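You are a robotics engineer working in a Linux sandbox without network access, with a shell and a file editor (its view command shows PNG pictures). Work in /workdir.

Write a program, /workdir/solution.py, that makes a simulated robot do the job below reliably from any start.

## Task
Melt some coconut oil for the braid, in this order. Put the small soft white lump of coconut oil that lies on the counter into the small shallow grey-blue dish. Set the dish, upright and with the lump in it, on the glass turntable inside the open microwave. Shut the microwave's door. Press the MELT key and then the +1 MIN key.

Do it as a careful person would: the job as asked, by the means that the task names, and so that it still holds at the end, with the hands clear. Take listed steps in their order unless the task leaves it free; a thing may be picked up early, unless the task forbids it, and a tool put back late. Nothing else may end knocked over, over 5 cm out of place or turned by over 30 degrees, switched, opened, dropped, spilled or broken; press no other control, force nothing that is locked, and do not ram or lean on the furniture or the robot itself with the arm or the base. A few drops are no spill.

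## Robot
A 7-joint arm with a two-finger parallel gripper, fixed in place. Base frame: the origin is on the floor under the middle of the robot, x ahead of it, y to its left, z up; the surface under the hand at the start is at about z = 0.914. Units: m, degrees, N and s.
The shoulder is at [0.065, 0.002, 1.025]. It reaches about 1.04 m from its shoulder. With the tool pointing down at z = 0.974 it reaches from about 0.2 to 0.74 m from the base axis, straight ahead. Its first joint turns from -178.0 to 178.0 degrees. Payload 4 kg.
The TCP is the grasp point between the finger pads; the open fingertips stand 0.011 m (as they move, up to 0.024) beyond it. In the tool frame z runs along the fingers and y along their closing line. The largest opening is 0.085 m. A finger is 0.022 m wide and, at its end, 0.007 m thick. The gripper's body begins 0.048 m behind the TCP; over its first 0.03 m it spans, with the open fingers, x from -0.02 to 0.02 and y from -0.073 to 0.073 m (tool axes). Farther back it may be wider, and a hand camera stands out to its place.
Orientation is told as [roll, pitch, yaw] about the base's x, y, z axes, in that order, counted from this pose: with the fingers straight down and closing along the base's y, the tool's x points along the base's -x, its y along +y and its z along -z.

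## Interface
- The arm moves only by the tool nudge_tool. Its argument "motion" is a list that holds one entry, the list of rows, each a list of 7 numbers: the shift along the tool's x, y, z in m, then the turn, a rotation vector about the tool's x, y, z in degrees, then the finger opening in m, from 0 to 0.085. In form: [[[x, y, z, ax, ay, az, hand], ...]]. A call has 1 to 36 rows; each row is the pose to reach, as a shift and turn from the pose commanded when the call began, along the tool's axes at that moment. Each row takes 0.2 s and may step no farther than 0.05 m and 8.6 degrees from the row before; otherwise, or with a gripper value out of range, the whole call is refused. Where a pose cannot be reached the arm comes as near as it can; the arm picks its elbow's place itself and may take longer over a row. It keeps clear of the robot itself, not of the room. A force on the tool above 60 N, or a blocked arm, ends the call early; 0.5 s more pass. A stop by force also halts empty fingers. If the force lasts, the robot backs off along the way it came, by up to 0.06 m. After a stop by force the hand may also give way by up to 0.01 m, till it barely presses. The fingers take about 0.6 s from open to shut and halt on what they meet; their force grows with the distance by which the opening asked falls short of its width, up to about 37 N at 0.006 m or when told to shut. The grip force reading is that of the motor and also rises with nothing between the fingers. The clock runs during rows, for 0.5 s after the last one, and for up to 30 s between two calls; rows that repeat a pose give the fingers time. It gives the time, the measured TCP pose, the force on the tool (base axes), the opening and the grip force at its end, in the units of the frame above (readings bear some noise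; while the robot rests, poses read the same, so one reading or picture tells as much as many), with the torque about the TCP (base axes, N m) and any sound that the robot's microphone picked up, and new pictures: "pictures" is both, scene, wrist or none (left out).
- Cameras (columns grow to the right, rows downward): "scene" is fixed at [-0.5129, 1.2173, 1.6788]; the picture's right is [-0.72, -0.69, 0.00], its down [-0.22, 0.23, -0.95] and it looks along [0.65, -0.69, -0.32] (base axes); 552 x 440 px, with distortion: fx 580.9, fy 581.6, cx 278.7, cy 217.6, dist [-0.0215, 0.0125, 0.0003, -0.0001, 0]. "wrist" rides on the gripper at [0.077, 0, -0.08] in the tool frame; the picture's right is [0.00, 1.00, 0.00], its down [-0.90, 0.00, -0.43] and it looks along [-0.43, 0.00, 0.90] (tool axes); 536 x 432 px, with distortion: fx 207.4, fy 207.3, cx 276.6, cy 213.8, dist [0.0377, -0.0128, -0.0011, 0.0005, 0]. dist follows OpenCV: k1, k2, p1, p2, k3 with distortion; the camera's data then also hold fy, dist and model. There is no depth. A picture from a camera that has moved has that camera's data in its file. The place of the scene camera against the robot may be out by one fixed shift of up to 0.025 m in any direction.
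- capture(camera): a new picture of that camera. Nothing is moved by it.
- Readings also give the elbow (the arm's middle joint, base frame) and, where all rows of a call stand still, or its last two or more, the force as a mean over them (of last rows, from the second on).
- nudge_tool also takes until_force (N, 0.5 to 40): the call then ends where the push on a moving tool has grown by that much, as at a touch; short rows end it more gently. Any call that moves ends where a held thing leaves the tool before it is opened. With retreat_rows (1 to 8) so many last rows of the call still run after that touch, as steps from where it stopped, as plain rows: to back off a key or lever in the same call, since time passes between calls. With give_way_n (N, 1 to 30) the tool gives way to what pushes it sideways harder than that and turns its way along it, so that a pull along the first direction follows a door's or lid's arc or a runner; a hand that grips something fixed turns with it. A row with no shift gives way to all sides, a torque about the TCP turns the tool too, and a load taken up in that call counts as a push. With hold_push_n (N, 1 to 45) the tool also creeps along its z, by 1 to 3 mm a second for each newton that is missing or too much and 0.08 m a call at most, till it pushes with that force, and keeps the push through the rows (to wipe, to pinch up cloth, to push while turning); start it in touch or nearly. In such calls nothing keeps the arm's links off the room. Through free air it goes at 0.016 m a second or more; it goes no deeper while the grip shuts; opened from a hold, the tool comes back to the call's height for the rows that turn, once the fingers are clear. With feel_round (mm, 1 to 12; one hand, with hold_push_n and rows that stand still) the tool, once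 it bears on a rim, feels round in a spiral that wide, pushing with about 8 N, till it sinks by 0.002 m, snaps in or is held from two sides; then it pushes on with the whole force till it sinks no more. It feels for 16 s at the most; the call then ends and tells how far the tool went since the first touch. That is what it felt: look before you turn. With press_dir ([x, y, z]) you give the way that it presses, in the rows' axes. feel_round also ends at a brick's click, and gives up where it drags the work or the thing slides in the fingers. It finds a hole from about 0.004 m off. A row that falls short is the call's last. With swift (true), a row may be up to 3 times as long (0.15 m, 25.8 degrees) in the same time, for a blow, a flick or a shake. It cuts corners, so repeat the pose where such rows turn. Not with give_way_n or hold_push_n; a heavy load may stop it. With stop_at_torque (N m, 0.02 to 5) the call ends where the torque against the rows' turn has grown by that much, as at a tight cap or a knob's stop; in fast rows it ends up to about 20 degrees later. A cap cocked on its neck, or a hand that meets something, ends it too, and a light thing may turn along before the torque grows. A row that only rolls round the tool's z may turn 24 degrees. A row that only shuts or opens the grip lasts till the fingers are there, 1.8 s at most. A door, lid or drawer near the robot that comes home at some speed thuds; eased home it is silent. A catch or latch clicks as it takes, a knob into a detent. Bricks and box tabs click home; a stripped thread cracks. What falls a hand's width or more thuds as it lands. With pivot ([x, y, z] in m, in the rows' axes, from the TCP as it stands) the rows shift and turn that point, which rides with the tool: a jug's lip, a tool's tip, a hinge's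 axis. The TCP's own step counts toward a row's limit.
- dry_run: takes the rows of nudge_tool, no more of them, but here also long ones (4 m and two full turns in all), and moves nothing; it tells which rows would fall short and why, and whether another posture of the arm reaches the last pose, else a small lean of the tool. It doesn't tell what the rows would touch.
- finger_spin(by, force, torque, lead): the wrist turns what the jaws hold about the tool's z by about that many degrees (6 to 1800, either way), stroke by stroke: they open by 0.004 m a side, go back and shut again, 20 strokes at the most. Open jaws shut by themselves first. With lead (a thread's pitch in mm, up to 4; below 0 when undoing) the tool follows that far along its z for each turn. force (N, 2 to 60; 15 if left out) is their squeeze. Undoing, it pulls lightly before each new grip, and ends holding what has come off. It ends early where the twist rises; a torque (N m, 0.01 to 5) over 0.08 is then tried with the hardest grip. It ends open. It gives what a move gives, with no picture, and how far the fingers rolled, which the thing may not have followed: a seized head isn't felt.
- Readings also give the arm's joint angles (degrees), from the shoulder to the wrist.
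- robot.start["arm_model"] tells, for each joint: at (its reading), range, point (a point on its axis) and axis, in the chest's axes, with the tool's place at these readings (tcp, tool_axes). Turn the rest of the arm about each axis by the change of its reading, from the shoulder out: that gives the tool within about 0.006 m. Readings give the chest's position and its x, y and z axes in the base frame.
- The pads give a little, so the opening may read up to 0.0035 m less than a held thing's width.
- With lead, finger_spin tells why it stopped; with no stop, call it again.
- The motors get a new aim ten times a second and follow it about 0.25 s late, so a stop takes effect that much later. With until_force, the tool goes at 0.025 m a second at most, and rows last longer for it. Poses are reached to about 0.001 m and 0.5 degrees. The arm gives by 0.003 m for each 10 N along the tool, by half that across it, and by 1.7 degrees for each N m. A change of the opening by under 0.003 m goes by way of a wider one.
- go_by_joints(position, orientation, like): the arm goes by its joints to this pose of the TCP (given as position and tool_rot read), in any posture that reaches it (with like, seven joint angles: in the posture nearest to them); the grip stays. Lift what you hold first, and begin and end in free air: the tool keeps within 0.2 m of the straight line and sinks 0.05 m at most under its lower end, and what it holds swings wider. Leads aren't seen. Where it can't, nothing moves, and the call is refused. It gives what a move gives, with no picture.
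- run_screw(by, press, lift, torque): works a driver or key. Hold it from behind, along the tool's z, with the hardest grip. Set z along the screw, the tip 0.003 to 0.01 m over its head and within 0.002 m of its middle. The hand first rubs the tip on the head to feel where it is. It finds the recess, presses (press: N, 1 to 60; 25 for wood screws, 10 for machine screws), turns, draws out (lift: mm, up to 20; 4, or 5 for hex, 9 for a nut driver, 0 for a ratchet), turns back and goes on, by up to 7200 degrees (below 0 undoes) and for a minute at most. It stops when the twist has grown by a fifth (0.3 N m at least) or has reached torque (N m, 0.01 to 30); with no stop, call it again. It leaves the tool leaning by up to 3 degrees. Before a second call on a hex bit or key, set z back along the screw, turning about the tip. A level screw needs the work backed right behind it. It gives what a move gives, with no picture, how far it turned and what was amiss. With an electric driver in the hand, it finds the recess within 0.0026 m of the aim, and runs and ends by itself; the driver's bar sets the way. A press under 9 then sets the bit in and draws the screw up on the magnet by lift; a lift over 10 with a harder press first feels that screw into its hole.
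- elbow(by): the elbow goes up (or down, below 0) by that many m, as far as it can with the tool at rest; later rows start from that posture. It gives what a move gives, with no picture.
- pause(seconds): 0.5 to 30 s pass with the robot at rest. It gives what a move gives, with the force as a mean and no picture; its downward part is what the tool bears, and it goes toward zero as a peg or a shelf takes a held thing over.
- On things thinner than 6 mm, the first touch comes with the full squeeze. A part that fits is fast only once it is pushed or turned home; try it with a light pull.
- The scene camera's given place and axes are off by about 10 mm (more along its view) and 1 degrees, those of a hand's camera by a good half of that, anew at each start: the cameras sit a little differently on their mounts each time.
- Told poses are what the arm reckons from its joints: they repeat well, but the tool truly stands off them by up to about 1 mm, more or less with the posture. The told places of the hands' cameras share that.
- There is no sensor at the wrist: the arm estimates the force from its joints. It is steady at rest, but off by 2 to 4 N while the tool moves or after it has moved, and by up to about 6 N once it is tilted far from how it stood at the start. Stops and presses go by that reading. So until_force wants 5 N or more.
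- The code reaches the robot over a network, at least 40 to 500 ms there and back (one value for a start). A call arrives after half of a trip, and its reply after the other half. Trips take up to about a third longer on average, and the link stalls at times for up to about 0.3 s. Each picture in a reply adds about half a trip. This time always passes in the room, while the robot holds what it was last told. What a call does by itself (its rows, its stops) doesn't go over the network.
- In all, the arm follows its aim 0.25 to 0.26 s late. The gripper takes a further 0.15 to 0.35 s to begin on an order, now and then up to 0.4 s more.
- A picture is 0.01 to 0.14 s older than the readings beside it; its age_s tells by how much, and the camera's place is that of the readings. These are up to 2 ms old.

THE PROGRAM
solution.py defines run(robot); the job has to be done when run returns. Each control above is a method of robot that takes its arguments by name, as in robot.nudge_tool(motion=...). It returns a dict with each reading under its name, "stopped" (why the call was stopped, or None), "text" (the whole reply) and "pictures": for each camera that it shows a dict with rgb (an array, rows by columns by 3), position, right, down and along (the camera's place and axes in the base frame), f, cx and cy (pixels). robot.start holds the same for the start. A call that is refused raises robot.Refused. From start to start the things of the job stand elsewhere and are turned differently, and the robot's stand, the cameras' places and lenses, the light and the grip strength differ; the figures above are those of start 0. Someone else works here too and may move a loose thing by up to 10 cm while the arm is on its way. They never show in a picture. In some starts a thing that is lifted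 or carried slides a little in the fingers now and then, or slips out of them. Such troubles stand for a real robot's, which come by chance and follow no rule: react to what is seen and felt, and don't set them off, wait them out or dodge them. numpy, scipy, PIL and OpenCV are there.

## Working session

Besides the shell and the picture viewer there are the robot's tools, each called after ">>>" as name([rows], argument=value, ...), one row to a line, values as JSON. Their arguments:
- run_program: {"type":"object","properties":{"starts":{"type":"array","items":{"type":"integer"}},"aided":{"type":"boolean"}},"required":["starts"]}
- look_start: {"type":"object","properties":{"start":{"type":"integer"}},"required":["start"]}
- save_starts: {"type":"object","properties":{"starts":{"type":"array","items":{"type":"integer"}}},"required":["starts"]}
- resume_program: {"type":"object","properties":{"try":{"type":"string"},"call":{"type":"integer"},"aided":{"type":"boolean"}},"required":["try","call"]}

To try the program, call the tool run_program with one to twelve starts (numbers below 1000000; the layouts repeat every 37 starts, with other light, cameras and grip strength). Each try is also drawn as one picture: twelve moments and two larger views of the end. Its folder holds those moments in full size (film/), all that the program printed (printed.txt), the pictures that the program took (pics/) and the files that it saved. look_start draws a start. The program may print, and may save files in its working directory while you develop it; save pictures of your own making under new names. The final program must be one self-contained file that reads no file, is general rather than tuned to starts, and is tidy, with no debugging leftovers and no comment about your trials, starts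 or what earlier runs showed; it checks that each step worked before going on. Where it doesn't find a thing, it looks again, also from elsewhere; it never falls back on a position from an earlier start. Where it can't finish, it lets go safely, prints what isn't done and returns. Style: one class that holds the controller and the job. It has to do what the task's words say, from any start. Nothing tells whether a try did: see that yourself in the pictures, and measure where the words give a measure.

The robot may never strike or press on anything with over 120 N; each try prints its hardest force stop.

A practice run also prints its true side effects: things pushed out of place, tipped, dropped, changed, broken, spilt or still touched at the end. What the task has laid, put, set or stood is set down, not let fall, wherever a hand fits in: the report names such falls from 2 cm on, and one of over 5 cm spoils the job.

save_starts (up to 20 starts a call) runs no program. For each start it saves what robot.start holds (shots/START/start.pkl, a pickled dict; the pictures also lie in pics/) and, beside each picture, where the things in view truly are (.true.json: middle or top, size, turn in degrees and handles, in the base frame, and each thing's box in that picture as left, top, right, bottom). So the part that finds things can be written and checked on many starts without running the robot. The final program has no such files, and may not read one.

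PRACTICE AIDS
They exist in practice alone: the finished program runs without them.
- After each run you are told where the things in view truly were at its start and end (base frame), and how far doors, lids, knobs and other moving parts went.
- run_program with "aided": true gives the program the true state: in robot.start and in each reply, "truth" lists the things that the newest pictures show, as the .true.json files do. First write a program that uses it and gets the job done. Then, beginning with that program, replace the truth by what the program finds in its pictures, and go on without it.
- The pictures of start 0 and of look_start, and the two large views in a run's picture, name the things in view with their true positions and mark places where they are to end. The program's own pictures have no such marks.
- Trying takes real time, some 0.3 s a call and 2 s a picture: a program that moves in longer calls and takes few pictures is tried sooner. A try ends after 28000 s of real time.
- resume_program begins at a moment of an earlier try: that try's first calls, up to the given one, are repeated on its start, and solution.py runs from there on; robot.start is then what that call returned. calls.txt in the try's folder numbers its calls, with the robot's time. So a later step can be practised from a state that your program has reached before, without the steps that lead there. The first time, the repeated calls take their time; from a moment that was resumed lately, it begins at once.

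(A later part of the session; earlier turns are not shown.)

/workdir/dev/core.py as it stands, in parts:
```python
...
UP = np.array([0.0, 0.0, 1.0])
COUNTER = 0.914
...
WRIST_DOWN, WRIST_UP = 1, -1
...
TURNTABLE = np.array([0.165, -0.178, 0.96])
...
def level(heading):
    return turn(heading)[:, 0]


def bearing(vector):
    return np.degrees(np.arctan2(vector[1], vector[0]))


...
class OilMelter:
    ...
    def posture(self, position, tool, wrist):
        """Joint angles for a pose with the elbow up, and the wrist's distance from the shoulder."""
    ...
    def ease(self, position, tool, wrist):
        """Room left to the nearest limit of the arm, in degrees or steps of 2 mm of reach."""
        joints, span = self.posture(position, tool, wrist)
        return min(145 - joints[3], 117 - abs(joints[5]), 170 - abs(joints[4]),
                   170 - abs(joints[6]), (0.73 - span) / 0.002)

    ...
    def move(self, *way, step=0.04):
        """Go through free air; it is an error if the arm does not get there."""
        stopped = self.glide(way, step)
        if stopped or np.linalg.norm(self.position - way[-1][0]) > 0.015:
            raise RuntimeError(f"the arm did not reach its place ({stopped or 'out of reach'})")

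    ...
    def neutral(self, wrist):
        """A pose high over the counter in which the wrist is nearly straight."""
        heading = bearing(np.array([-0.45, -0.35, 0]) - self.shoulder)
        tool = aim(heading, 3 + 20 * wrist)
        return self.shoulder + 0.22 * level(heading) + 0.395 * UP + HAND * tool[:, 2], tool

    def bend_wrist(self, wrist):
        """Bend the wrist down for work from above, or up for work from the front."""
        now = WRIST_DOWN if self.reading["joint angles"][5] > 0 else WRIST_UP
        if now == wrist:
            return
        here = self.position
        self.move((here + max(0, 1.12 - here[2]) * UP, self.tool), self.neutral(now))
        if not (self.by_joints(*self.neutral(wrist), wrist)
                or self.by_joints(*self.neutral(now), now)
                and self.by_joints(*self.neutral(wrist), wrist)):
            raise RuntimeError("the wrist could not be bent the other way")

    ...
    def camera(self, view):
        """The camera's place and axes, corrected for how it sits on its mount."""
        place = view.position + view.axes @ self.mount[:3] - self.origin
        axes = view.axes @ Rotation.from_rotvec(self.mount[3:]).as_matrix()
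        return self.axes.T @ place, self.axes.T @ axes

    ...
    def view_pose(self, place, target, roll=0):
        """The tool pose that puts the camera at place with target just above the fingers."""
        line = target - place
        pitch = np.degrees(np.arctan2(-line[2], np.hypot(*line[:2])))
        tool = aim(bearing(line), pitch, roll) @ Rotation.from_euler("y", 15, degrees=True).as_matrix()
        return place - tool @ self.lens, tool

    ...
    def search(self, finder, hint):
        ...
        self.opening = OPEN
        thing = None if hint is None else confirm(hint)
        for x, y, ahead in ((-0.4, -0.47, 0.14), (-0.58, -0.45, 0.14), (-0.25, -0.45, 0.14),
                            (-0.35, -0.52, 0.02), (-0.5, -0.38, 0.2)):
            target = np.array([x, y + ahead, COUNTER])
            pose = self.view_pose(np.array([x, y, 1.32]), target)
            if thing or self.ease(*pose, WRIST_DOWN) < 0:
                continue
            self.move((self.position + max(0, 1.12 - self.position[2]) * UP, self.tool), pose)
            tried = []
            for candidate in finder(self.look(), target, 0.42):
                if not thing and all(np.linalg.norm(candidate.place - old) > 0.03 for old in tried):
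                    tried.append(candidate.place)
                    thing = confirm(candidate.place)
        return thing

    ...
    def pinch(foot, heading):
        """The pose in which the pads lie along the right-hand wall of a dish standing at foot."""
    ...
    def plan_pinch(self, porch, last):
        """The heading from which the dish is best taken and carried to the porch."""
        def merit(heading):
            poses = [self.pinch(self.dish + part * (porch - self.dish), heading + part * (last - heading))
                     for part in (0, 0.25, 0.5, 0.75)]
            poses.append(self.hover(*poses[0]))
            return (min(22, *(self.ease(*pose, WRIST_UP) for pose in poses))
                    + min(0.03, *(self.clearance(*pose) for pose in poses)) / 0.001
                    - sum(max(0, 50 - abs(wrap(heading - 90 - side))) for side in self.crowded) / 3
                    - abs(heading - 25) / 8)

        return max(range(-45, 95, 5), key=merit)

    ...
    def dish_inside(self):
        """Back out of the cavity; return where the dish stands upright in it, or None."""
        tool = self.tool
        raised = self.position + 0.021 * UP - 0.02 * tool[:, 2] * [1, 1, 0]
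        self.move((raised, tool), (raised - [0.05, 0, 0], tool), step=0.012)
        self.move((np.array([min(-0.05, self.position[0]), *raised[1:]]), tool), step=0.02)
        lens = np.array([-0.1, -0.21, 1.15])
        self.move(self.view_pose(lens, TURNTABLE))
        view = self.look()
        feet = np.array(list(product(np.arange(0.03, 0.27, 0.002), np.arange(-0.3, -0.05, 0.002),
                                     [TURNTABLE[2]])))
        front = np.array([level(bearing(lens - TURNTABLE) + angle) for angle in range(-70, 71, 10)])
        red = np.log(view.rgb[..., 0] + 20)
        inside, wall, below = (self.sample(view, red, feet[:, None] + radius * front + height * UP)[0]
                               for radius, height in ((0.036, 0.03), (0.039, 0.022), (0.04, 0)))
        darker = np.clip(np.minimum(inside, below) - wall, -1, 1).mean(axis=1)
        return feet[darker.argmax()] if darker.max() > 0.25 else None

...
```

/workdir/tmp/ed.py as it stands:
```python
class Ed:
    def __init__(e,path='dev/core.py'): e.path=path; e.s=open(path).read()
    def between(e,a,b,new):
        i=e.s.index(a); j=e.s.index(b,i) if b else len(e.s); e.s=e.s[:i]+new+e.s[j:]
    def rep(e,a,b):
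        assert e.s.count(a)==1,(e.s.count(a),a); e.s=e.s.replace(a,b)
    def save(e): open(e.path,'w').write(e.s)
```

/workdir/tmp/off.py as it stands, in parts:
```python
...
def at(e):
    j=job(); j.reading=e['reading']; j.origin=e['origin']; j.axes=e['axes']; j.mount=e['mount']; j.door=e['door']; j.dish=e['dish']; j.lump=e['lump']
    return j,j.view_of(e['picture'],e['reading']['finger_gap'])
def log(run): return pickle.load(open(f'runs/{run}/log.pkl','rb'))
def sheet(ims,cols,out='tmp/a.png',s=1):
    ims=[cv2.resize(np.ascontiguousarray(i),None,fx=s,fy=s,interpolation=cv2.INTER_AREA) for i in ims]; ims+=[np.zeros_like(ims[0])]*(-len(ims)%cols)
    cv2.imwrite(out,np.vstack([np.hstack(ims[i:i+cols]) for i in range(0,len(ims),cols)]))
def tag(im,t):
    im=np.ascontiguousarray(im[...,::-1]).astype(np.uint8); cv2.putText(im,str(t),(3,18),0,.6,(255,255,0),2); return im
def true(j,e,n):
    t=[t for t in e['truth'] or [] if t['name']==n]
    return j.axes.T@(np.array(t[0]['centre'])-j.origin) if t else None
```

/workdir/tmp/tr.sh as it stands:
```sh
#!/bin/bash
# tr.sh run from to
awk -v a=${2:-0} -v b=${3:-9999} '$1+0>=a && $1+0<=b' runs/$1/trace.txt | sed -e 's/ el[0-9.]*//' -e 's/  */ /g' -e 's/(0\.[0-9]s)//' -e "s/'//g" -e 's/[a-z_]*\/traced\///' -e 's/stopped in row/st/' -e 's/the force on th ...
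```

```bash
cd /workdir && tmp/tr.sh 020_start51 95 145 165 | grep -v "LOOK" | tail -16; echo; tmp/tr.sh 020_start40 126 150 165 | tail -6; cat > tmp/e10.py <<'EOF'
from off import *
ims=[]
for r in ('020_start39','020_start40','020_start50','020_start51'):
    L=log(r); k=[i for i,e in enumerate(L) if e['who'].endswith('dish_inside')][0]
    for i in (k,k+1):
        e=L[i]; j,v=at(e); ims.append(tag(np.asarray(e['picture']['rgb'])[40:360,90:450],f'{r[9:]}:{i}'))
        t=[t for t in e['truth'] if t['name']=='melting dish']
    print(r,true(j,L[k],'melting dish'),[t.get('tilt') for t in L[k]['truth'] if t['name']=='melting dish'],true(j,L[k],'coconut oil lump'),j.camera(at(L[k])[1])[0])
sheet(ims,4,s=.85)
EOF
python3 tmp/e10.py
```

```text
 102.7 FAULT dish_drop 0.08
 105.9 carry 13 [ 0.0803 -0.2195 1.0054] e0.9 J [119, -61, 146, 59, -69, -46, 67] F [2.7, 2.0, -1.9] g 0.0069 39.7 
 105.9 carry -> True 
 107.6 fingers 4 [ 0.0802 -0.2194 1.0056] e0.2 J [119, -61, 146, 59, -69, -46, 67] F [2.5, 1.1, -0.3] g 0.012 0.1 
 109.4 fingers 4 [ 0.0802 -0.2194 1.0055] e0.1 J [119, -61, 146, 59, -69, -46, 67] F [2.7, 1.0, -0.2] g 0.02 0.1 
 112.3 dish_inside 11 [ 0.0121 -0.2225 1.0269] e0.4 J [120, -53, 146, 72, -68, -51, 59] F [3.5, 0.2, 1.5] g 0.02 0.2 
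 114.5 dish_inside 8 [-0.0497 -0.2228 1.0266] e0.4 J [122, -49, 146, 82, -67, -56, 52] F [3.0, 1.0, 1.1] g 0.02 0.0 
 116.4 dish_inside 6 [-0.0523 -0.2038 1.0492] e0.3 J [127, -50, 146, 75, -71, -61, 70] F [3.0, 0.7, -0.5] g 0.02 0.1 
 116.4 dish_inside -> None 
 116.4 load_dish -> False 
 121.5 bend_wrist 19 [-0.4047 -0.267 1.5094] e2.2 J [122, 15, 164, 106, 28, -23, -34] F [1.7, -0.7, 4.4] g 0.02 0.0 
 132.9 by_joints -> True 
 136.6 confirm 15 [-0.1048 -0.2102 1.0096] e3.4 J [-44, 52, 16, 35, -14, 74, 5] F [0.9, -1.3, 0.6] g 0.0848 0.0 
 136.6 dishes -> [] 
 139.2 search 18 [-0.1052 -0.211 1.0869] e423.9 J [-47, 60, 18, 2, -17, 98, 0] F [1.1, -0.2, 1.1] g 0.0848 0.1 
 141.3 <module> 9 [-0.1108 -0.2151 1.1045] e75.2 J [-47, 59, 27, 2, -26, 99, 0] F [3.3, 0.6, 1.9] g 0.0848 0.1 

 139.6 dishes -> [{place: ([-0.013 , -0.1894, 0.914 ]), radius: 0.0444, share: 0.7917}] 
 142.7 confirm 12 [-0.0757 -0.168 1.0248] e0.7 J [15, 51, 28, 34, -24, 82, -46] F [1.0, -1.2, -0.2] g 0.0848 0.1 
 142.7 LOOK 21 fill_dish/search/confirm dish [-0.0131 -0.1874 0.939 ] 34 lump [-0.0372 -0.1888 0.93 ]
 142.7 dishes -> [] 
 144.8 search 20 [-0.0765 -0.1686 1.0946] e469.3 J [8, 59, 29, 2, -28, 104, -54] F [1.3, -1.3, -0.1] g 0.0848 0.0 
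 146.2 <module> 9 [-0.079 -0.1727 1.106 ] e82.3 J [8, 58, 32, 2, -31, 105, -54] F [1.4, -1.7, 0.0] g 0.0848 0.1 
020_start39 [ 0.0299 -0.1891  0.974 ] [35] [ 0.022 -0.182  0.97 ] [-0.0993 -0.2178  1.1496]
020_start40 [-0.0131 -0.1874  0.939 ] [34] [-0.0372 -0.1888  0.93  ] [-0.1068 -0.2137  1.1577]
020_start50 [-0.0163 -0.1868  0.937 ] [24] [-0.0333 -0.1818  0.933 ] [-0.0979 -0.2103  1.1479]
020_start51 [ 0.0827 -0.1791  0.975 ] [0] [ 0.0706 -0.1851  0.976 ] [-0.1033 -0.2078  1.1558]
```

View /workdir/tmp/a.png

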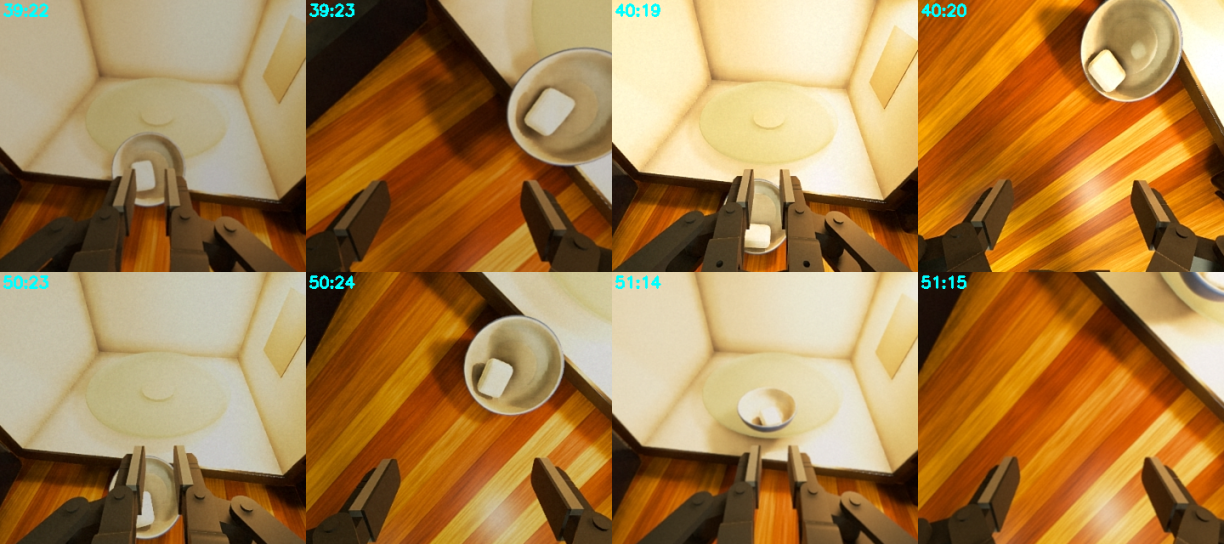

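```bash
cd /workdir && cat > tmp/edit3.py <<'EOF'
from ed import Ed
e=Ed()
e.rep('''    def bend_wrist(self, wrist):''','''    def lifted(self):
        """The present pose, raised over the things on the counter and drawn in to stay in reach."""
        position = self.position + max(0, 1.12 - self.position[2]) * UP
        while self.posture(position, self.tool, WRIST_DOWN)[1] > 0.7:
            position = position + 0.01 * level(bearing(self.shoulder - self.position))
        return position, self.tool

    def bend_wrist(self, wrist):''')
e.rep('''        here = self.position
        self.move((here + max(0, 1.12 - here[2]) * UP, self.tool), self.neutral(now))
''','''        self.move(self.lifted(), self.neutral(now))
''')
e.rep("self.move((self.position + max(0, 1.12 - self.position[2]) * UP, self.tool), pose)","self.move(self.lifted(), pose)")
e.rep('''            return (min(22, *(self.ease(*pose, WRIST_UP) for pose in poses))
''','''            ease = min(self.ease(*pose, WRIST_UP) for pose in poses)
            return (min(22, ease) + 2 * min(12, ease)
''')
e.rep('''        lens = np.array([-0.1, -0.21, 1.15])
        self.move(self.view_pose(lens, TURNTABLE))
''','''        lens = np.array([-0.13, -0.21, 1.11])
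        self.move(self.view_pose(lens, TURNTABLE - [0.05, 0, 0]))
''')
e.save()
EOF
PYTHONPATH=tmp python3 tmp/edit3.py && cat dev/core.py dev/wrap.py > solution.py && python3 -c "import solution"; cat > tmp/t4.py <<'EOF'
from off import *
e=log('020_start51')[12]; j,v=at(e); j.dish=np.array([-.288,-.341,COUNTER])
porch=np.array([-.07,-.178,COUNTER])
for h in range(-45,95,10):
    poses=[j.pinch(j.dish+p*(porch-j.dish),h+p*(10-h)) for p in (0,.25,.5,.75)]
    print(h,round(min(j.ease(*p,-1) for p in poses)),j.posture(*poses[0],-1)[0].round(),end=' | ')
EOF
python3 tmp/t4.py; tmp/tr.sh 020_start51 72 103 130 | grep -v LOOK | grep " J " | cut -c1-110
```

```text
-45 21 [ -14.   53.    0.   79. -127.  -96.   25.] | -35 30 [ -12.   49.    0.   91. -121.  -87.   23.] | -25 38 [ -11.   45.    0.  102. -114.  -79.   19.] | -15 33 [ -11.   41.    0.  112. -104.  -73.   15.] | -5 23 [-12.  38.   0. 122. -92. -67.   8.] | 5 14 [-15.  35.   0. 131. -76. -64.   1.] | 15 7 [-21.  34.   0. 138. -57. -63.  -7.] | 25 1 [-30.  33.   0. 144. -36. -65. -12.] | 35 -2 [-42.  33.   0. 147. -13. -67. -14.] | 45 -1 [-54.  33.   0. 146.   9. -66. -14.] | 55 4 [-65.  33.   0. 141.  31. -63. -17.] | 65 11 [-72.  34.   0. 134.  51. -61. -23.] | 75 18 [-76.  36.   0. 126.  69. -61. -32.] | 85 23 [-78.  39.   0. 117.  84. -63. -40.] |  72.0 fingers 4 [-0.282 -0.3629 0.9664] e0.1 J [-35, 32, 20, 78, -11, 71, 66] F [0.7, 0.5, 2.1] g 0.0489 0.0 
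 74.2 fill_dish 8 [-0.2825 -0.3632 1.0164] e0.6 J [-35, 30, 21, 72, -10, 79, 65] F [1.9, -0.1, 0.6] g 0.0489 0
 77.3 confirm 12 [-0.3421 -0.3954 1.0336] e0.3 J [-22, 22, 33, 85, -12, 77, 11] F [1.6, -0.3, 1.2] g 0.0853 0.
 81.5 bend_wrist 16 [-0.4079 -0.278 1.2988] e0.9 J [-12, -14, 13, 106, 15, 21, -13] F [1.3, -0.3, 2.4] g 0.020
 88.7 take_dish 18 [-0.2546 -0.4115 0.998 ] e2.0 J [51, -47, 120, 119, 118, -32, -60] F [0.6, -1.4, 4.3] g 0.0
 91.0 take_dish 7 [-0.2484 -0.3634 0.9776] e0.5 J [58, -52, 119, 118, 113, -23, -54] F [-0.3, -1.5, 3.6] g 0.0
 94.0 pinch_wall 10 [-0.2476 -0.3522 0.9478] e0.6 J [59, -60, 117, 118, 109, -17, -47] F [1.0, -1.1, 4.7] g 0.
 95.8 fingers 4 [-0.2476 -0.3523 0.9478] e0.1 J [59, -60, 117, 118, 109, -17, -47] F [1.5, -1.3, 4.1] g 0.0071
 97.5 carry 5 [-0.247 -0.3532 0.9634] e0.8 J [59, -56, 118, 118, 110, -20, -50] F [0.9, -0.5, 1.7] g 0.0071 39
 102.7 carry 20 [-0.0701 -0.2187 0.9626] e1.0 J [125, -54, 148, 86, -61, -60, 42] F [2.7, 0.7, -1.7] g 0.0069 
```

```bash
cd /workdir && PYTHONPATH=tmp python3 - <<'EOF'
from ed import Ed
e=Ed()
e.rep("return max(range(-45, 95, 5), key=merit)","return max(np.arange(-45, min(65, bearing(self.dish - self.shoulder)), 5), key=merit)")
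e.save()
EOF
cat dev/core.py dev/wrap.py > solution.py && python3 -c "import solution"
```

```text
(no output)
```

>>> run_program(starts=[106,114,115,118,119,120,122,123], aided=true)

```text
start 106: the program ran to its end; ended at 154 s after 73 calls; force stops 0; side effects: none; picture: runs/021_start106/film.png
truly, at the start (base frame, m): coconut oil lump middle [0.318, 0.318, 0.922]; melting dish middle [0.392, 0.244, 0.929], turned -135.0 degrees; plate glass top [0.936, -0.089, 0.96], turned -135.0 degrees; microwave door middle [0.8, 0.254, 1.055], turned to 80.0 degrees (shut 0.0, open 100.0); melt key middle [0.637, -0.138, 1.064], slid to -0.0 (shut 0.0, open 0.002); one minute key middle [0.637, -0.138, 1.05], slid to -0.0 (shut 0.0, open 0.002); popcorn key middle [0.667, -0.108, 1.092], slid to -0.0 (shut 0.0, open 0.002); potato key middle [0.652, -0.123, 1.092], slid to -0.0 (shut 0.0, open 0.002); drink key middle [0.667, -0.108, 1.078], slid to -0.0 (shut 0.0, open 0.002); plate key middle [0.652, -0.123, 1.078], slid to -0.0 (shut 0.0, open 0.002); pizza key middle [0.637, -0.138, 1.092], slid to -0.0 (shut 0.0, open 0.002); reheat key middle [0.667, -0.108, 1.064], slid to -0.0 (shut 0.0, open 0.002); veg key middle [0.637, -0.138, 1.078], slid to -0.0 (shut 0.0, open 0.002); soften key middle [0.652, -0.123, 1.064], slid to -0.0 (shut 0.0, open 0.002); ten second key middle [0.666, -0.108, 1.05], slid to -0.0 (shut 0.0, open 0.002); thirty second key middle [0.652, -0.123, 1.05], slid to -0.0 (shut 0.0, open 0.002)
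truly, at the end (base frame, m): melting dish middle [0.909, -0.064, 0.975], turned -138.0 degrees; plate glass top [0.936, -0.089, 0.96], turned -135.0 degrees; microwave door middle [0.821, 0.027, 1.055], turned to -0.0 degrees (shut 0.0, open 100.0); melt key middle [0.637, -0.138, 1.064], slid to -0.0 (shut 0.0, open 0.002); one minute key middle [0.637, -0.138, 1.05], slid to -0.0 (shut 0.0, open 0.002); potato key middle [0.652, -0.123, 1.092], slid to -0.0 (shut 0.0, open 0.002); pizza key middle [0.637, -0.138, 1.092], slid to -0.0 (shut 0.0, open 0.002); plate key middle [0.652, -0.123, 1.078], slid to -0.0 (shut 0.0, open 0.002); veg key middle [0.637, -0.138, 1.078], slid to -0.0 (shut 0.0, open 0.002); soften key middle [0.652, -0.123, 1.064], slid to -0.0 (shut 0.0, open 0.002); popcorn key middle [0.667, -0.108, 1.092], slid to -0.0 (shut 0.0, open 0.002); drink key middle [0.667, -0.108, 1.078], slid to -0.0 (shut 0.0, open 0.002); reheat key middle [0.667, -0.108, 1.064], slid to -0.0 (shut 0.0, open 0.002); thirty second key middle [0.652, -0.123, 1.05], slid to -0.0 (shut 0.0, open 0.002); ten second key middle [0.666, -0.108, 1.05], slid to -0.0 (shut 0.0, open 0.002); two key middle [0.651, -0.123, 1.03], slid to -0.0 (shut 0.0, open 0.002)
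truly, parts that move: microwave door turns from 0 (shut) to 100 (open) degrees: 80 at the start, -0 to 80 on the way, -0 at the end; melt key slides from 0 (shut) to 2 (open) mm: -0 at the start, -0 to 1.1 on the way, -0 at the end; one minute key slides from 0 (shut) to 2 (open) mm: -0 at the start, -0 to 1.1 on the way, -0 at the end; popcorn key slides from 0 (shut) to 2 (open) mm: -0 at the start, -0 to -0 on the way, -0 at the end; potato key slides from 0 (shut) to 2 (open) mm: -0 at the start, -0 to -0 on the way, -0 at the end; drink key slides from 0 (shut) to 2 (open) mm: -0 at the start, -0 to -0 on the way, -0 at the end; plate key slides from 0 (shut) to 2 (open) mm: -0 at the start, -0 to -0 on the way, -0 at the end; pizza key slides from 0 (shut) to 2 (open) mm: -0 at the start, -0 to -0 on the way, -0 at the end

start 114: the program ran to its end; ended at 152 s after 73 calls; force stops 0; side effects: none; picture: runs/021_start114/film.png
truly, at the start (base frame, m): coconut oil lump middle [0.318, 0.318, 0.922]; melting dish middle [0.501, 0.072, 0.929], turned -134.0 degrees; plate glass top [0.936, -0.089, 0.96], turned -135.0 degrees; microwave door middle [0.8, 0.254, 1.055], turned to 80.0 degrees (shut 0.0, open 100.0); melt key middle [0.637, -0.138, 1.064], slid to -0.0 (shut 0.0, open 0.002); one minute key middle [0.637, -0.138, 1.05], slid to -0.0 (shut 0.0, open 0.002); pizza key middle [0.637, -0.138, 1.092], slid to -0.0 (shut 0.0, open 0.002); soften key middle [0.652, -0.123, 1.064], slid to -0.0 (shut 0.0, open 0.002); thirty second key middle [0.652, -0.123, 1.05], slid to -0.0 (shut 0.0, open 0.002); three key middle [0.636, -0.138, 1.03], slid to -0.0 (shut 0.0, open 0.002); drink key middle [0.667, -0.108, 1.078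], slid to -0.0 (shut 0.0, open 0.002); reheat key middle [0.667, -0.108, 1.064], slid to -0.0 (shut 0.0, open 0.002); six key middle [0.636, -0.138, 1.016], slid to -0.0 (shut 0.0, open 0.002); two key middle [0.651, -0.123, 1.03], slid to -0.0 (shut 0.0, open 0.002); ten second key middle [0.666, -0.108, 1.05], slid to -0.0 (shut 0.0, open 0.002); five key middle [0.651, -0.123, 1.016], slid to -0.0 (shut 0.0, open 0.002)
truly, at the end (base frame, m): coconut oil lump middle [0.925, -0.063, 0.976]; melting dish middle [0.91, -0.066, 0.975], turned -103.0 degrees; microwave door middle [0.821, 0.027, 1.055], turned to -0.0 degrees (shut 0.0, open 100.0); melt key middle [0.637, -0.138, 1.064], slid to -0.0 (shut 0.0, open 0.002); one minute key middle [0.637, -0.138, 1.05], slid to -0.0 (shut 0.0, open 0.002); potato key middle [0.652, -0.123, 1.092], slid to -0.0 (shut 0.0, open 0.002); pizza key middle [0.637, -0.138, 1.092], slid to -0.0 (shut 0.0, open 0.002); plate key middle [0.652, -0.123, 1.078], slid to -0.0 (shut 0.0, open 0.002); veg key middle [0.637, -0.138, 1.078], slid to -0.0 (shut 0.0, open 0.002); soften key middle [0.652, -0.123, 1.064], slid to -0.0 (shut 0.0, open 0.002); popcorn key middle [0.667, -0.108, 1.092], slid to -0.0 (shut 0.0, open 0.002); drink key middle [0.667, -0.108, 1.078], slid to -0.0 (shut 0.0, open 0.002); reheat key middle [0.667, -0.108, 1.064], slid to -0.0 (shut 0.0, open 0.002); thirty second key middle [0.652, -0.123, 1.05], slid to -0.0 (shut 0.0, open 0.002); ten second key middle [0.666, -0.108, 1.05], slid to -0.0 (shut 0.0, open 0.002); two key middle [0.651, -0.123, 1.03], slid to -0.0 (shut 0.0, open 0.002)
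truly, parts that move: microwave door turns from 0 (shut) to 100 (open) degrees: 80 at the start, -0 to 80 on the way, -0 at the end; melt key slides from 0 (shut) to 2 (open) mm: -0 at the start, -0 to 1.1 on the way, -0 at the end; one minute key slides from 0 (shut) to 2 (open) mm: -0 at the start, -0 to 1.1 on the way, -0 at the end; pizza key slides from 0 (shut) to 2 (open) mm: -0 at the start, -0 to -0 on the way, -0 at the end; soften key slides from 0 (shut) to 2 (open) mm: -0 at the start, -0 to -0 on the way, -0 at the end; thirty second key slides from 0 (shut) to 2 (open) mm: -0 at the start, -0 to -0 on the way, -0 at the end; three key slides from 0 (shut) to 2 (open) mm: -0 at the start, -0 to -0 on the way, -0 at the end; drink key slides from 0 (shut) to 2 (open) mm: -0 at the start, -0 to -0 on the way, -0 at the end

start 115: the program ran to its end; ended at 152 s after 73 calls; force stops 0; side effects: none; picture: runs/021_start115/film.png
truly, at the start (base frame, m): coconut oil lump middle [0.5, 0.05, 0.922]; melting dish middle [0.434, -0.1, 0.929], turned -180.0 degrees; plate glass top [0.648, -0.675, 0.96], turned -180.0 degrees; microwave door middle [0.795, -0.336, 1.055], turned to 80.0 degrees (shut 0.0, open 100.0); melt key middle [0.403, -0.498, 1.064], slid to -0.0 (shut 0.0, open 0.002); one minute key middle [0.403, -0.498, 1.05], slid to -0.0 (shut 0.0, open 0.002); mug middle [0.664, -0.015, 0.961], turned -30.0 degrees; oil dish middle [0.664, 0.16, 0.937], turned 180.0 degrees; oil brush middle [0.754, 0.065, 0.918], turned -177.0 degrees; coconut oil lid middle [0.654, 0.3, 0.991], turned -90.0 degrees
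truly, at the end (base frame, m): coconut oil lump middle [0.654, -0.639, 0.976]; melting dish middle [0.651, -0.637, 0.975], turned -179.0 degrees; microwave door middle [0.65, -0.511, 1.055], turned to -0.0 degrees (shut 0.0, open 100.0); melt key middle [0.403, -0.498, 1.064], slid to -0.0 (shut 0.0, open 0.002); one minute key middle [0.403, -0.498, 1.05], slid to -0.0 (shut 0.0, open 0.002); potato key middle [0.424, -0.498, 1.092], slid to -0.0 (shut 0.0, open 0.002); pizza key middle [0.403, -0.498, 1.092], slid to -0.0 (shut 0.0, open 0.002); plate key middle [0.424, -0.498, 1.078], slid to -0.0 (shut 0.0, open 0.002); veg key middle [0.403, -0.498, 1.078], slid to -0.0 (shut 0.0, open 0.002); popcorn key middle [0.445, -0.498, 1.092], slid to -0.0 (shut 0.0, open 0.002); soften key middle [0.424, -0.498, 1.064], slid to -0.0 (shut 0.0, open 0.002); drink key middle [0.445, -0.498, 1.078], slid to -0.0 (shut 0.0, open 0.002); reheat key middle [0.445, -0.498, 1.064], slid to -0.0 (shut 0.0, open 0.002); thirty second key middle [0.424, -0.498, 1.05], slid to -0.0 (shut 0.0, open 0.002); ten second key middle [0.445, -0.498, 1.05], slid to -0.0 (shut 0.0, open 0.002); two key middle [0.424, -0.498, 1.03], slid to -0.0 (shut 0.0, open 0.002)
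truly, parts that move: microwave door turns from 0 (shut) to 100 (open) degrees: 80 at the start, -0 to 80 on the way, -0 at the end; melt key slides from 0 (shut) to 2 (open) mm: -0 at the start, -0 to 0.9 on the way, -0 at the end; one minute key slides from 0 (shut) to 2 (open) mm: -0 at the start, -0 to 1 on the way, -0 at the end; pizza key slides from 0 (shut) to 2 (open) mm: -0 at the start, -0 to -0 on the way, -0 at the end; potato key slides from 0 (shut) to 2 (open) mm: -0 at the start, -0 to -0 on the way, -0 at the end; veg key slides from 0 (shut) to 2 (open) mm: -0 at the start, -0 to -0 on the way, -0 at the end; popcorn key slides from 0 (shut) to 2 (open) mm: -0 at the start, -0 to -0 on the way, -0 at the end; plate key slides from 0 (shut) to 2 (open) mm: -0 at the start, -0 to -0 on the way, -0 at the end

start 118: the program ran to its end; ended at 151 s after 75 calls; force stops 0; side effects: none; picture: runs/021_start118/film.png
truly, at the start (base frame, m): coconut oil lump middle [0.45, 0.1, 0.922]; melting dish middle [0.591, -0.255, 0.929], turned -91.0 degrees; plate glass top [0.598, -0.625, 0.96], turned -180.0 degrees; microwave door middle [0.745, -0.286, 1.055], turned to 80.0 degrees (shut 0.0, open 100.0); melt key middle [0.353, -0.448, 1.064], slid to -0.0 (shut 0.0, open 0.002); one minute key middle [0.353, -0.448, 1.05], slid to -0.0 (shut 0.0, open 0.002); mug middle [0.68, -0.045, 0.961], turned -30.0 degrees; oil dish middle [0.68, 0.13, 0.937], turned 180.0 degrees; oil brush middle [0.77, 0.035, 0.918], turned -177.0 degrees; potato key middle [0.374, -0.448, 1.092], slid to -0.0 (shut 0.0, open 0.002); pizza key middle [0.353, -0.448, 1.092], slid to -0.0 (shut 0.0, open 0.002); popcorn key middle [0.395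, -0.448, 1.092], slid to -0.0 (shut 0.0, open 0.002); plate key middle [0.374, -0.448, 1.078], slid to -0.0 (shut 0.0, open 0.002); veg key middle [0.353, -0.448, 1.078], slid to -0.0 (shut 0.0, open 0.002); drink key middle [0.395, -0.448, 1.078], slid to -0.0 (shut 0.0, open 0.002); soften key middle [0.374, -0.448, 1.064], slid to -0.0 (shut 0.0, open 0.002)
truly, at the end (base frame, m): coconut oil lump middle [0.608, -0.585, 0.976]; melting dish middle [0.6, -0.585, 0.975], turned -108.0 degrees; microwave door middle [0.6, -0.461, 1.055], turned to -0.0 degrees (shut 0.0, open 100.0); melt key middle [0.353, -0.448, 1.064], slid to -0.0 (shut 0.0, open 0.002); one minute key middle [0.353, -0.448, 1.05], slid to -0.0 (shut 0.0, open 0.002); potato key middle [0.374, -0.448, 1.092], slid to -0.0 (shut 0.0, open 0.002); pizza key middle [0.353, -0.448, 1.092], slid to -0.0 (shut 0.0, open 0.002); plate key middle [0.374, -0.448, 1.078], slid to -0.0 (shut 0.0, open 0.002); veg key middle [0.353, -0.448, 1.078], slid to -0.0 (shut 0.0, open 0.002); soften key middle [0.374, -0.448, 1.064], slid to -0.0 (shut 0.0, open 0.002); popcorn key middle [0.395, -0.448, 1.092], slid to -0.0 (shut 0.0, open 0.002); drink key middle [0.395, -0.448, 1.078], slid to -0.0 (shut 0.0, open 0.002); reheat key middle [0.395, -0.448, 1.064], slid to -0.0 (shut 0.0, open 0.002); thirty second key middle [0.374, -0.448, 1.05], slid to -0.0 (shut 0.0, open 0.002); ten second key middle [0.395, -0.448, 1.05], slid to -0.0 (shut 0.0, open 0.002); two key middle [0.374, -0.448, 1.03], slid to -0.0 (shut 0.0, open 0.002)
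truly, parts that move: microwave door turns from 0 (shut) to 100 (open) degrees: 80 at the start, -0 to 80 on the way, -0 at the end; melt key slides from 0 (shut) to 2 (open) mm: -0 at the start, -0 to 1 on the way, -0 at the end; one minute key slides from 0 (shut) to 2 (open) mm: -0 at the start, -0 to 1 on the way, -0 at the end; potato key slides from 0 (shut) to 2 (open) mm: -0 at the start, -0 to -0 on the way, -0 at the end; pizza key slides from 0 (shut) to 2 (open) mm: -0 at the start, -0 to -0 on the way, -0 at the end; popcorn key slides from 0 (shut) to 2 (open) mm: -0 at the start, -0 to -0 on the way, -0 at the end; plate key slides from 0 (shut) to 2 (open) mm: -0 at the start, -0 to -0 on the way, -0 at the end; veg key slides from 0 (shut) to 2 (open) mm: -0 at the start, -0 to -0 on the way, -0 at the end

start 119: the program ran to its end; ended at 155 s after 77 calls; force stops 0; side effects: none; picture: runs/021_start119/film.png
truly, at the start (base frame, m): coconut oil lump middle [0.1, 0.55, 0.922]; melting dish middle [0.297, 0.507, 0.929], turned 90.0 degrees; plate glass top [0.825, 0.698, 0.96], turned -90.0 degrees; microwave door middle [0.486, 0.845, 1.055], turned to 80.0 degrees (shut 0.0, open 100.0); melt key middle [0.648, 0.453, 1.064], slid to -0.0 (shut 0.0, open 0.002)
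truly, at the end (base frame, m): coconut oil lump middle [0.774, 0.694, 0.976]; melting dish middle [0.772, 0.69, 0.975], turned 73.0 degrees; microwave door middle [0.661, 0.7, 1.055], turned to -0.0 degrees (shut 0.0, open 100.0); melt key middle [0.648, 0.453, 1.064], slid to -0.0 (shut 0.0, open 0.002); one minute key middle [0.648, 0.453, 1.05], slid to -0.0 (shut 0.0, open 0.002); potato key middle [0.648, 0.474, 1.092], slid to -0.0 (shut 0.0, open 0.002); pizza key middle [0.648, 0.453, 1.092], slid to -0.0 (shut 0.0, open 0.002); plate key middle [0.648, 0.474, 1.078], slid to -0.0 (shut 0.0, open 0.002); veg key middle [0.648, 0.453, 1.078], slid to -0.0 (shut 0.0, open 0.002); soften key middle [0.648, 0.474, 1.064], slid to -0.0 (shut 0.0, open 0.002); popcorn key middle [0.648, 0.495, 1.092], slid to -0.0 (shut 0.0, open 0.002); drink key middle [0.648, 0.495, 1.078], slid to -0.0 (shut 0.0, open 0.002); reheat key middle [0.648, 0.495, 1.064], slid to -0.0 (shut 0.0, open 0.002); thirty second key middle [0.648, 0.474, 1.05], slid to -0.0 (shut 0.0, open 0.002); ten second key middle [0.648, 0.495, 1.05], slid to -0.0 (shut 0.0, open 0.002); two key middle [0.648, 0.474, 1.03], slid to -0.0 (shut 0.0, open 0.002)
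truly, parts that move: microwave door turns from 0 (shut) to 100 (open) degrees: 80 at the start, -0 to 80 on the way, -0 at the end; melt key slides from 0 (shut) to 2 (open) mm: -0 at the start, -0 to 1.1 on the way, -0 at the end; one minute key slides from 0 (shut) to 2 (open) mm: -0 at the start, -0 to 1 on the way, -0 at the end; freezer door turns from 0 (shut) to 87 (open) degrees: 0 at the start, 0 to 0 on the way, 0 at the end; pizza key slides from 0 (shut) to 2 (open) mm: -0 at the start, -0 to -0 on the way, -0 at the end; veg key slides from 0 (shut) to 2 (open) mm: -0 at the start, -0 to -0 on the way, -0 at the end; potato key slides from 0 (shut) to 2 (open) mm: -0 at the start, -0 to -0 on the way, -0 at the end; popcorn key slides from 0 (shut) to 2 (open) mm: -0 at the start, -0 to -0 on the way, -0 at the end

start 120: the program ran to its end; ended at 172 s after 73 calls; force stops 0; side effects: none; picture: runs/021_start120/film.png
truly, at the start (base frame, m): coconut oil lump middle [0.318, 0.318, 0.922]; melting dish middle [0.672, 0.068, 0.929], turned 45.0 degrees; plate glass top [0.936, -0.089, 0.96], turned -135.0 degrees; microwave door middle [0.8, 0.254, 1.055], turned to 80.0 degrees (shut 0.0, open 100.0); one minute key middle [0.637, -0.138, 1.05], slid to -0.0 (shut 0.0, open 0.002); plate key middle [0.652, -0.123, 1.078], slid to -0.0 (shut 0.0, open 0.002); soften key middle [0.652, -0.123, 1.064], slid to -0.0 (shut 0.0, open 0.002); popcorn key middle [0.667, -0.108, 1.092], slid to -0.0 (shut 0.0, open 0.002); three key middle [0.636, -0.138, 1.03], slid to -0.0 (shut 0.0, open 0.002); thirty second key middle [0.652, -0.123, 1.05], slid to -0.0 (shut 0.0, open 0.002); drink key middle [0.667, -0.108, 1.078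], slid to -0.0 (shut 0.0, open 0.002); reheat key middle [0.667, -0.108, 1.064], slid to -0.0 (shut 0.0, open 0.002); six key middle [0.636, -0.138, 1.016], slid to -0.0 (shut 0.0, open 0.002); two key middle [0.651, -0.123, 1.03], slid to -0.0 (shut 0.0, open 0.002); ten second key middle [0.666, -0.108, 1.05], slid to -0.0 (shut 0.0, open 0.002); five key middle [0.651, -0.123, 1.016], slid to -0.0 (shut 0.0, open 0.002)
truly, at the end (base frame, m): coconut oil lump middle [0.91, -0.044, 0.978]; melting dish middle [0.91, -0.065, 0.975], turned 29.0 degrees; plate glass top [0.936, -0.089, 0.96], turned -135.0 degrees; microwave door middle [0.821, 0.027, 1.055], turned to -0.0 degrees (shut 0.0, open 100.0); melt key middle [0.637, -0.138, 1.064], slid to -0.0 (shut 0.0, open 0.002); one minute key middle [0.637, -0.138, 1.05], slid to -0.0 (shut 0.0, open 0.002); potato key middle [0.652, -0.123, 1.092], slid to -0.0 (shut 0.0, open 0.002); pizza key middle [0.637, -0.138, 1.092], slid to -0.0 (shut 0.0, open 0.002); plate key middle [0.652, -0.123, 1.078], slid to -0.0 (shut 0.0, open 0.002); veg key middle [0.637, -0.138, 1.078], slid to -0.0 (shut 0.0, open 0.002); popcorn key middle [0.667, -0.108, 1.092], slid to -0.0 (shut 0.0, open 0.002); soften key middle [0.652, -0.123, 1.064], slid to -0.0 (shut 0.0, open 0.002); drink key middle [0.667, -0.108, 1.078], slid to -0.0 (shut 0.0, open 0.002); reheat key middle [0.667, -0.108, 1.064], slid to -0.0 (shut 0.0, open 0.002); thirty second key middle [0.652, -0.123, 1.05], slid to -0.0 (shut 0.0, open 0.002); ten second key middle [0.666, -0.108, 1.05], slid to -0.0 (shut 0.0, open 0.002)
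truly, parts that move: microwave door turns from 0 (shut) to 100 (open) degrees: 80 at the start, -0 to 80 on the way, -0 at the end; one minute key slides from 0 (shut) to 2 (open) mm: -0 at the start, -0 to 1.1 on the way, -0 at the end; plate key slides from 0 (shut) to 2 (open) mm: -0 at the start, -0 to -0 on the way, -0 at the end; soften key slides from 0 (shut) to 2 (open) mm: -0 at the start, -0 to -0 on the way, -0 at the end; popcorn key slides from 0 (shut) to 2 (open) mm: -0 at the start, -0 to -0 on the way, -0 at the end; three key slides from 0 (shut) to 2 (open) mm: -0 at the start, -0 to -0 on the way, -0 at the end; thirty second key slides from 0 (shut) to 2 (open) mm: -0 at the start, -0 to -0 on the way, -0 at the end; drink key slides from 0 (shut) to 2 (open) mm: -0 at the start, -0 to -0 on the way, -0 at the end

start 122: the program ran to its end; ended at 175 s after 72 calls; force stops 0; side effects: none; picture: runs/021_start122/film.png
truly, at the start (base frame, m): coconut oil lump middle [0.247, 0.389, 0.922]; melting dish middle [0.371, 0.173, 0.929], turned 134.0 degrees; plate glass top [0.865, -0.019, 0.96], turned -135.0 degrees; microwave door middle [0.729, 0.325, 1.055], turned to 80.0 degrees (shut 0.0, open 100.0); melt key middle [0.566, -0.067, 1.064], slid to -0.0 (shut 0.0, open 0.002); one minute key middle [0.566, -0.067, 1.05], slid to -0.0 (shut 0.0, open 0.002); pizza key middle [0.566, -0.067, 1.092], slid to -0.0 (shut 0.0, open 0.002); veg key middle [0.566, -0.067, 1.078], slid to -0.0 (shut 0.0, open 0.002); potato key middle [0.581, -0.052, 1.092], slid to -0.0 (shut 0.0, open 0.002); plate key middle [0.581, -0.052, 1.078], slid to -0.0 (shut 0.0, open 0.002); soften key middle [0.581, -0.052, 1.064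], slid to -0.0 (shut 0.0, open 0.002); three key middle [0.566, -0.067, 1.03], slid to -0.0 (shut 0.0, open 0.002); thirty second key middle [0.581, -0.052, 1.05], slid to -0.0 (shut 0.0, open 0.002); popcorn key middle [0.596, -0.037, 1.092], slid to -0.0 (shut 0.0, open 0.002); drink key middle [0.596, -0.037, 1.078], slid to -0.0 (shut 0.0, open 0.002); six key middle [0.566, -0.067, 1.016], slid to -0.0 (shut 0.0, open 0.002)
truly, at the end (base frame, m): coconut oil lump middle [0.854, 0.003, 0.976]; melting dish middle [0.839, 0.008, 0.975], turned 139.0 degrees; microwave door middle [0.75, 0.098, 1.055], turned to -0.0 degrees (shut 0.0, open 100.0); melt key middle [0.566, -0.067, 1.064], slid to -0.0 (shut 0.0, open 0.002); one minute key middle [0.566, -0.067, 1.05], slid to -0.0 (shut 0.0, open 0.002); potato key middle [0.581, -0.052, 1.092], slid to -0.0 (shut 0.0, open 0.002); pizza key middle [0.566, -0.067, 1.092], slid to -0.0 (shut 0.0, open 0.002); plate key middle [0.581, -0.052, 1.078], slid to -0.0 (shut 0.0, open 0.002); veg key middle [0.566, -0.067, 1.078], slid to -0.0 (shut 0.0, open 0.002); soften key middle [0.581, -0.052, 1.064], slid to -0.0 (shut 0.0, open 0.002); popcorn key middle [0.596, -0.037, 1.092], slid to -0.0 (shut 0.0, open 0.002); drink key middle [0.596, -0.037, 1.078], slid to -0.0 (shut 0.0, open 0.002); reheat key middle [0.596, -0.037, 1.064], slid to -0.0 (shut 0.0, open 0.002); thirty second key middle [0.581, -0.052, 1.05], slid to -0.0 (shut 0.0, open 0.002); ten second key middle [0.596, -0.037, 1.05], slid to -0.0 (shut 0.0, open 0.002); two key middle [0.581, -0.052, 1.03], slid to -0.0 (shut 0.0, open 0.002)
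truly, parts that move: microwave door turns from 0 (shut) to 100 (open) degrees: 80 at the start, -0 to 80 on the way, -0 at the end; melt key slides from 0 (shut) to 2 (open) mm: -0 at the start, -0 to 1 on the way, -0 at the end; one minute key slides from 0 (shut) to 2 (open) mm: -0 at the start, -0 to 1 on the way, -0 at the end; pizza key slides from 0 (shut) to 2 (open) mm: -0 at the start, -0 to -0 on the way, -0 at the end; veg key slides from 0 (shut) to 2 (open) mm: -0 at the start, -0 to -0 on the way, -0 at the end; potato key slides from 0 (shut) to 2 (open) mm: -0 at the start, -0 to -0 on the way, -0 at the end; plate key slides from 0 (shut) to 2 (open) mm: -0 at the start, -0 to -0 on the way, -0 at the end; soften key slides from 0 (shut) to 2 (open) mm: -0 at the start, -0 to -0 on the way, -0 at the end

start 123: the program ran to its end; ended at 158 s after 73 calls; force stops 0; side effects: none; picture: runs/021_start123/film.png
truly, at the start (base frame, m): coconut oil lump middle [0.389, 0.247, 0.922]; melting dish middle [0.433, 0.079, 0.929], turned -135.0 degrees; plate glass top [1.007, -0.16, 0.96], turned -135.0 degrees; microwave door middle [0.87, 0.184, 1.055], turned to 80.0 degrees (shut 0.0, open 100.0); one minute key middle [0.707, -0.209, 1.05], slid to -0.0 (shut 0.0, open 0.002); mug middle [0.535, 0.302, 0.961], turned 15.0 degrees; pizza key middle [0.707, -0.209, 1.092], slid to -0.0 (shut 0.0, open 0.002); veg key middle [0.707, -0.209, 1.078], slid to -0.0 (shut 0.0, open 0.002); potato key middle [0.722, -0.194, 1.092], slid to -0.0 (shut 0.0, open 0.002); soften key middle [0.722, -0.194, 1.064], slid to -0.0 (shut 0.0, open 0.002); thirty second key middle [0.722, -0.194, 1.05], slid to -0.0 (shut 0.0,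 open 0.002); start key middle [0.707, -0.209, 0.985], slid to -0.0 (shut 0.0, open 0.002); stop key middle [0.737, -0.179, 0.985], slid to -0.0 (shut 0.0, open 0.002); door release button middle [0.721, -0.193, 0.956], slid to -0.0 (shut 0.0, open 0.005)
truly, at the end (base frame, m): coconut oil lump middle [0.985, -0.13, 0.976]; melting dish middle [0.98, -0.134, 0.975], turned -113.0 degrees; microwave door middle [0.892, -0.043, 1.055], turned to -0.0 degrees (shut 0.0, open 100.0); melt key middle [0.707, -0.209, 1.064], slid to -0.0 (shut 0.0, open 0.002); one minute key middle [0.707, -0.209, 1.05], slid to -0.0 (shut 0.0, open 0.002); potato key middle [0.722, -0.194, 1.092], slid to -0.0 (shut 0.0, open 0.002); pizza key middle [0.707, -0.209, 1.092], slid to -0.0 (shut 0.0, open 0.002); plate key middle [0.722, -0.194, 1.078], slid to -0.0 (shut 0.0, open 0.002); veg key middle [0.707, -0.209, 1.078], slid to -0.0 (shut 0.0, open 0.002); popcorn key middle [0.737, -0.179, 1.092], slid to -0.0 (shut 0.0, open 0.002); soften key middle [0.722, -0.194, 1.064], slid to -0.0 (shut 0.0, open 0.002); drink key middle [0.737, -0.179, 1.078], slid to -0.0 (shut 0.0, open 0.002); reheat key middle [0.737, -0.179, 1.064], slid to -0.0 (shut 0.0, open 0.002); thirty second key middle [0.722, -0.194, 1.05], slid to -0.0 (shut 0.0, open 0.002); ten second key middle [0.737, -0.179, 1.05], slid to -0.0 (shut 0.0, open 0.002); two key middle [0.722, -0.194, 1.03], slid to -0.0 (shut 0.0, open 0.002)
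truly, parts that move: microwave door turns from 0 (shut) to 100 (open) degrees: 80 at the start, -0 to 80 on the way, -0 at the end; one minute key slides from 0 (shut) to 2 (open) mm: -0 at the start, -0 to 1.2 on the way, -0 at the end; pizza key slides from 0 (shut) to 2 (open) mm: -0 at the start, -0 to -0 on the way, -0 at the end; veg key slides from 0 (shut) to 2 (open) mm: -0 at the start, -0 to -0 on the way, -0 at the end; potato key slides from 0 (shut) to 2 (open) mm: -0 at the start, -0 to -0 on the way, -0 at the end; soften key slides from 0 (shut) to 2 (open) mm: -0 at the start, -0 to -0 on the way, -0 at the end; thirty second key slides from 0 (shut) to 2 (open) mm: -0 at the start, -0 to -0 on the way, -0 at the end; start key slides from 0 (shut) to 2 (open) mm: -0 at the start, -0 to -0 on the way, -0 at the end
```

```bash
cd /workdir && python3 tmp/ev.py 021; cat runs/021*/printed.txt
```

```text
106 D80.0 E g25.5/0.8 p1,1 p0,0 F h10 g6.7/20.2 c6.3 c6.3 c6.3 in[0.128-0.180.9 k k k
114 D80.0 E g24.8/1.5 p1,1 p1,1 F F h-25.0 g6.9/20.7 c6.4 c6.4 c6.4 in[0.132-0.180.9 k k k
115 D80.0 E g25.0/1.4 p1,1 p0,0 F h5 g7.0/24.7 c7.0 c7.0 c6.7 in[0.13-0.1780.9 k k k
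118 D80.0 E g25.6/0.6 g22.4/3.6 p1,1 p0,0 F h25.0 g7.0/33.8 c7.0 c7.0 c7.0 in[0.126-0.1780. k k k
119 D80.0 E g24.8/1.9 p1,1 p0,0 F h25.0 g7.1/28.8 c7.1 c7.1 c6.5 in[0.114-0.1880. k k k
120 D80.0 E g25.7/1.2 p1,1 p0,0 F h20.0 g6.8/43.5 c6.5 c6.5 c6.5 in[0.13-0.1780.9 k k k
122 D80.5 E g25.5/0.9 p1,1 p0,0 F h0 g5.9/42.6 c5.5 c5.5 c5.5 in[0.13-0.1780.9 k k k
123 D80.5 E g25.6/1.1 p1,1 p0,0 F h-15.0 g6.7/22.4 c6.5 c6.5 c6.5 in[0.13-0.180.96 k k k
```

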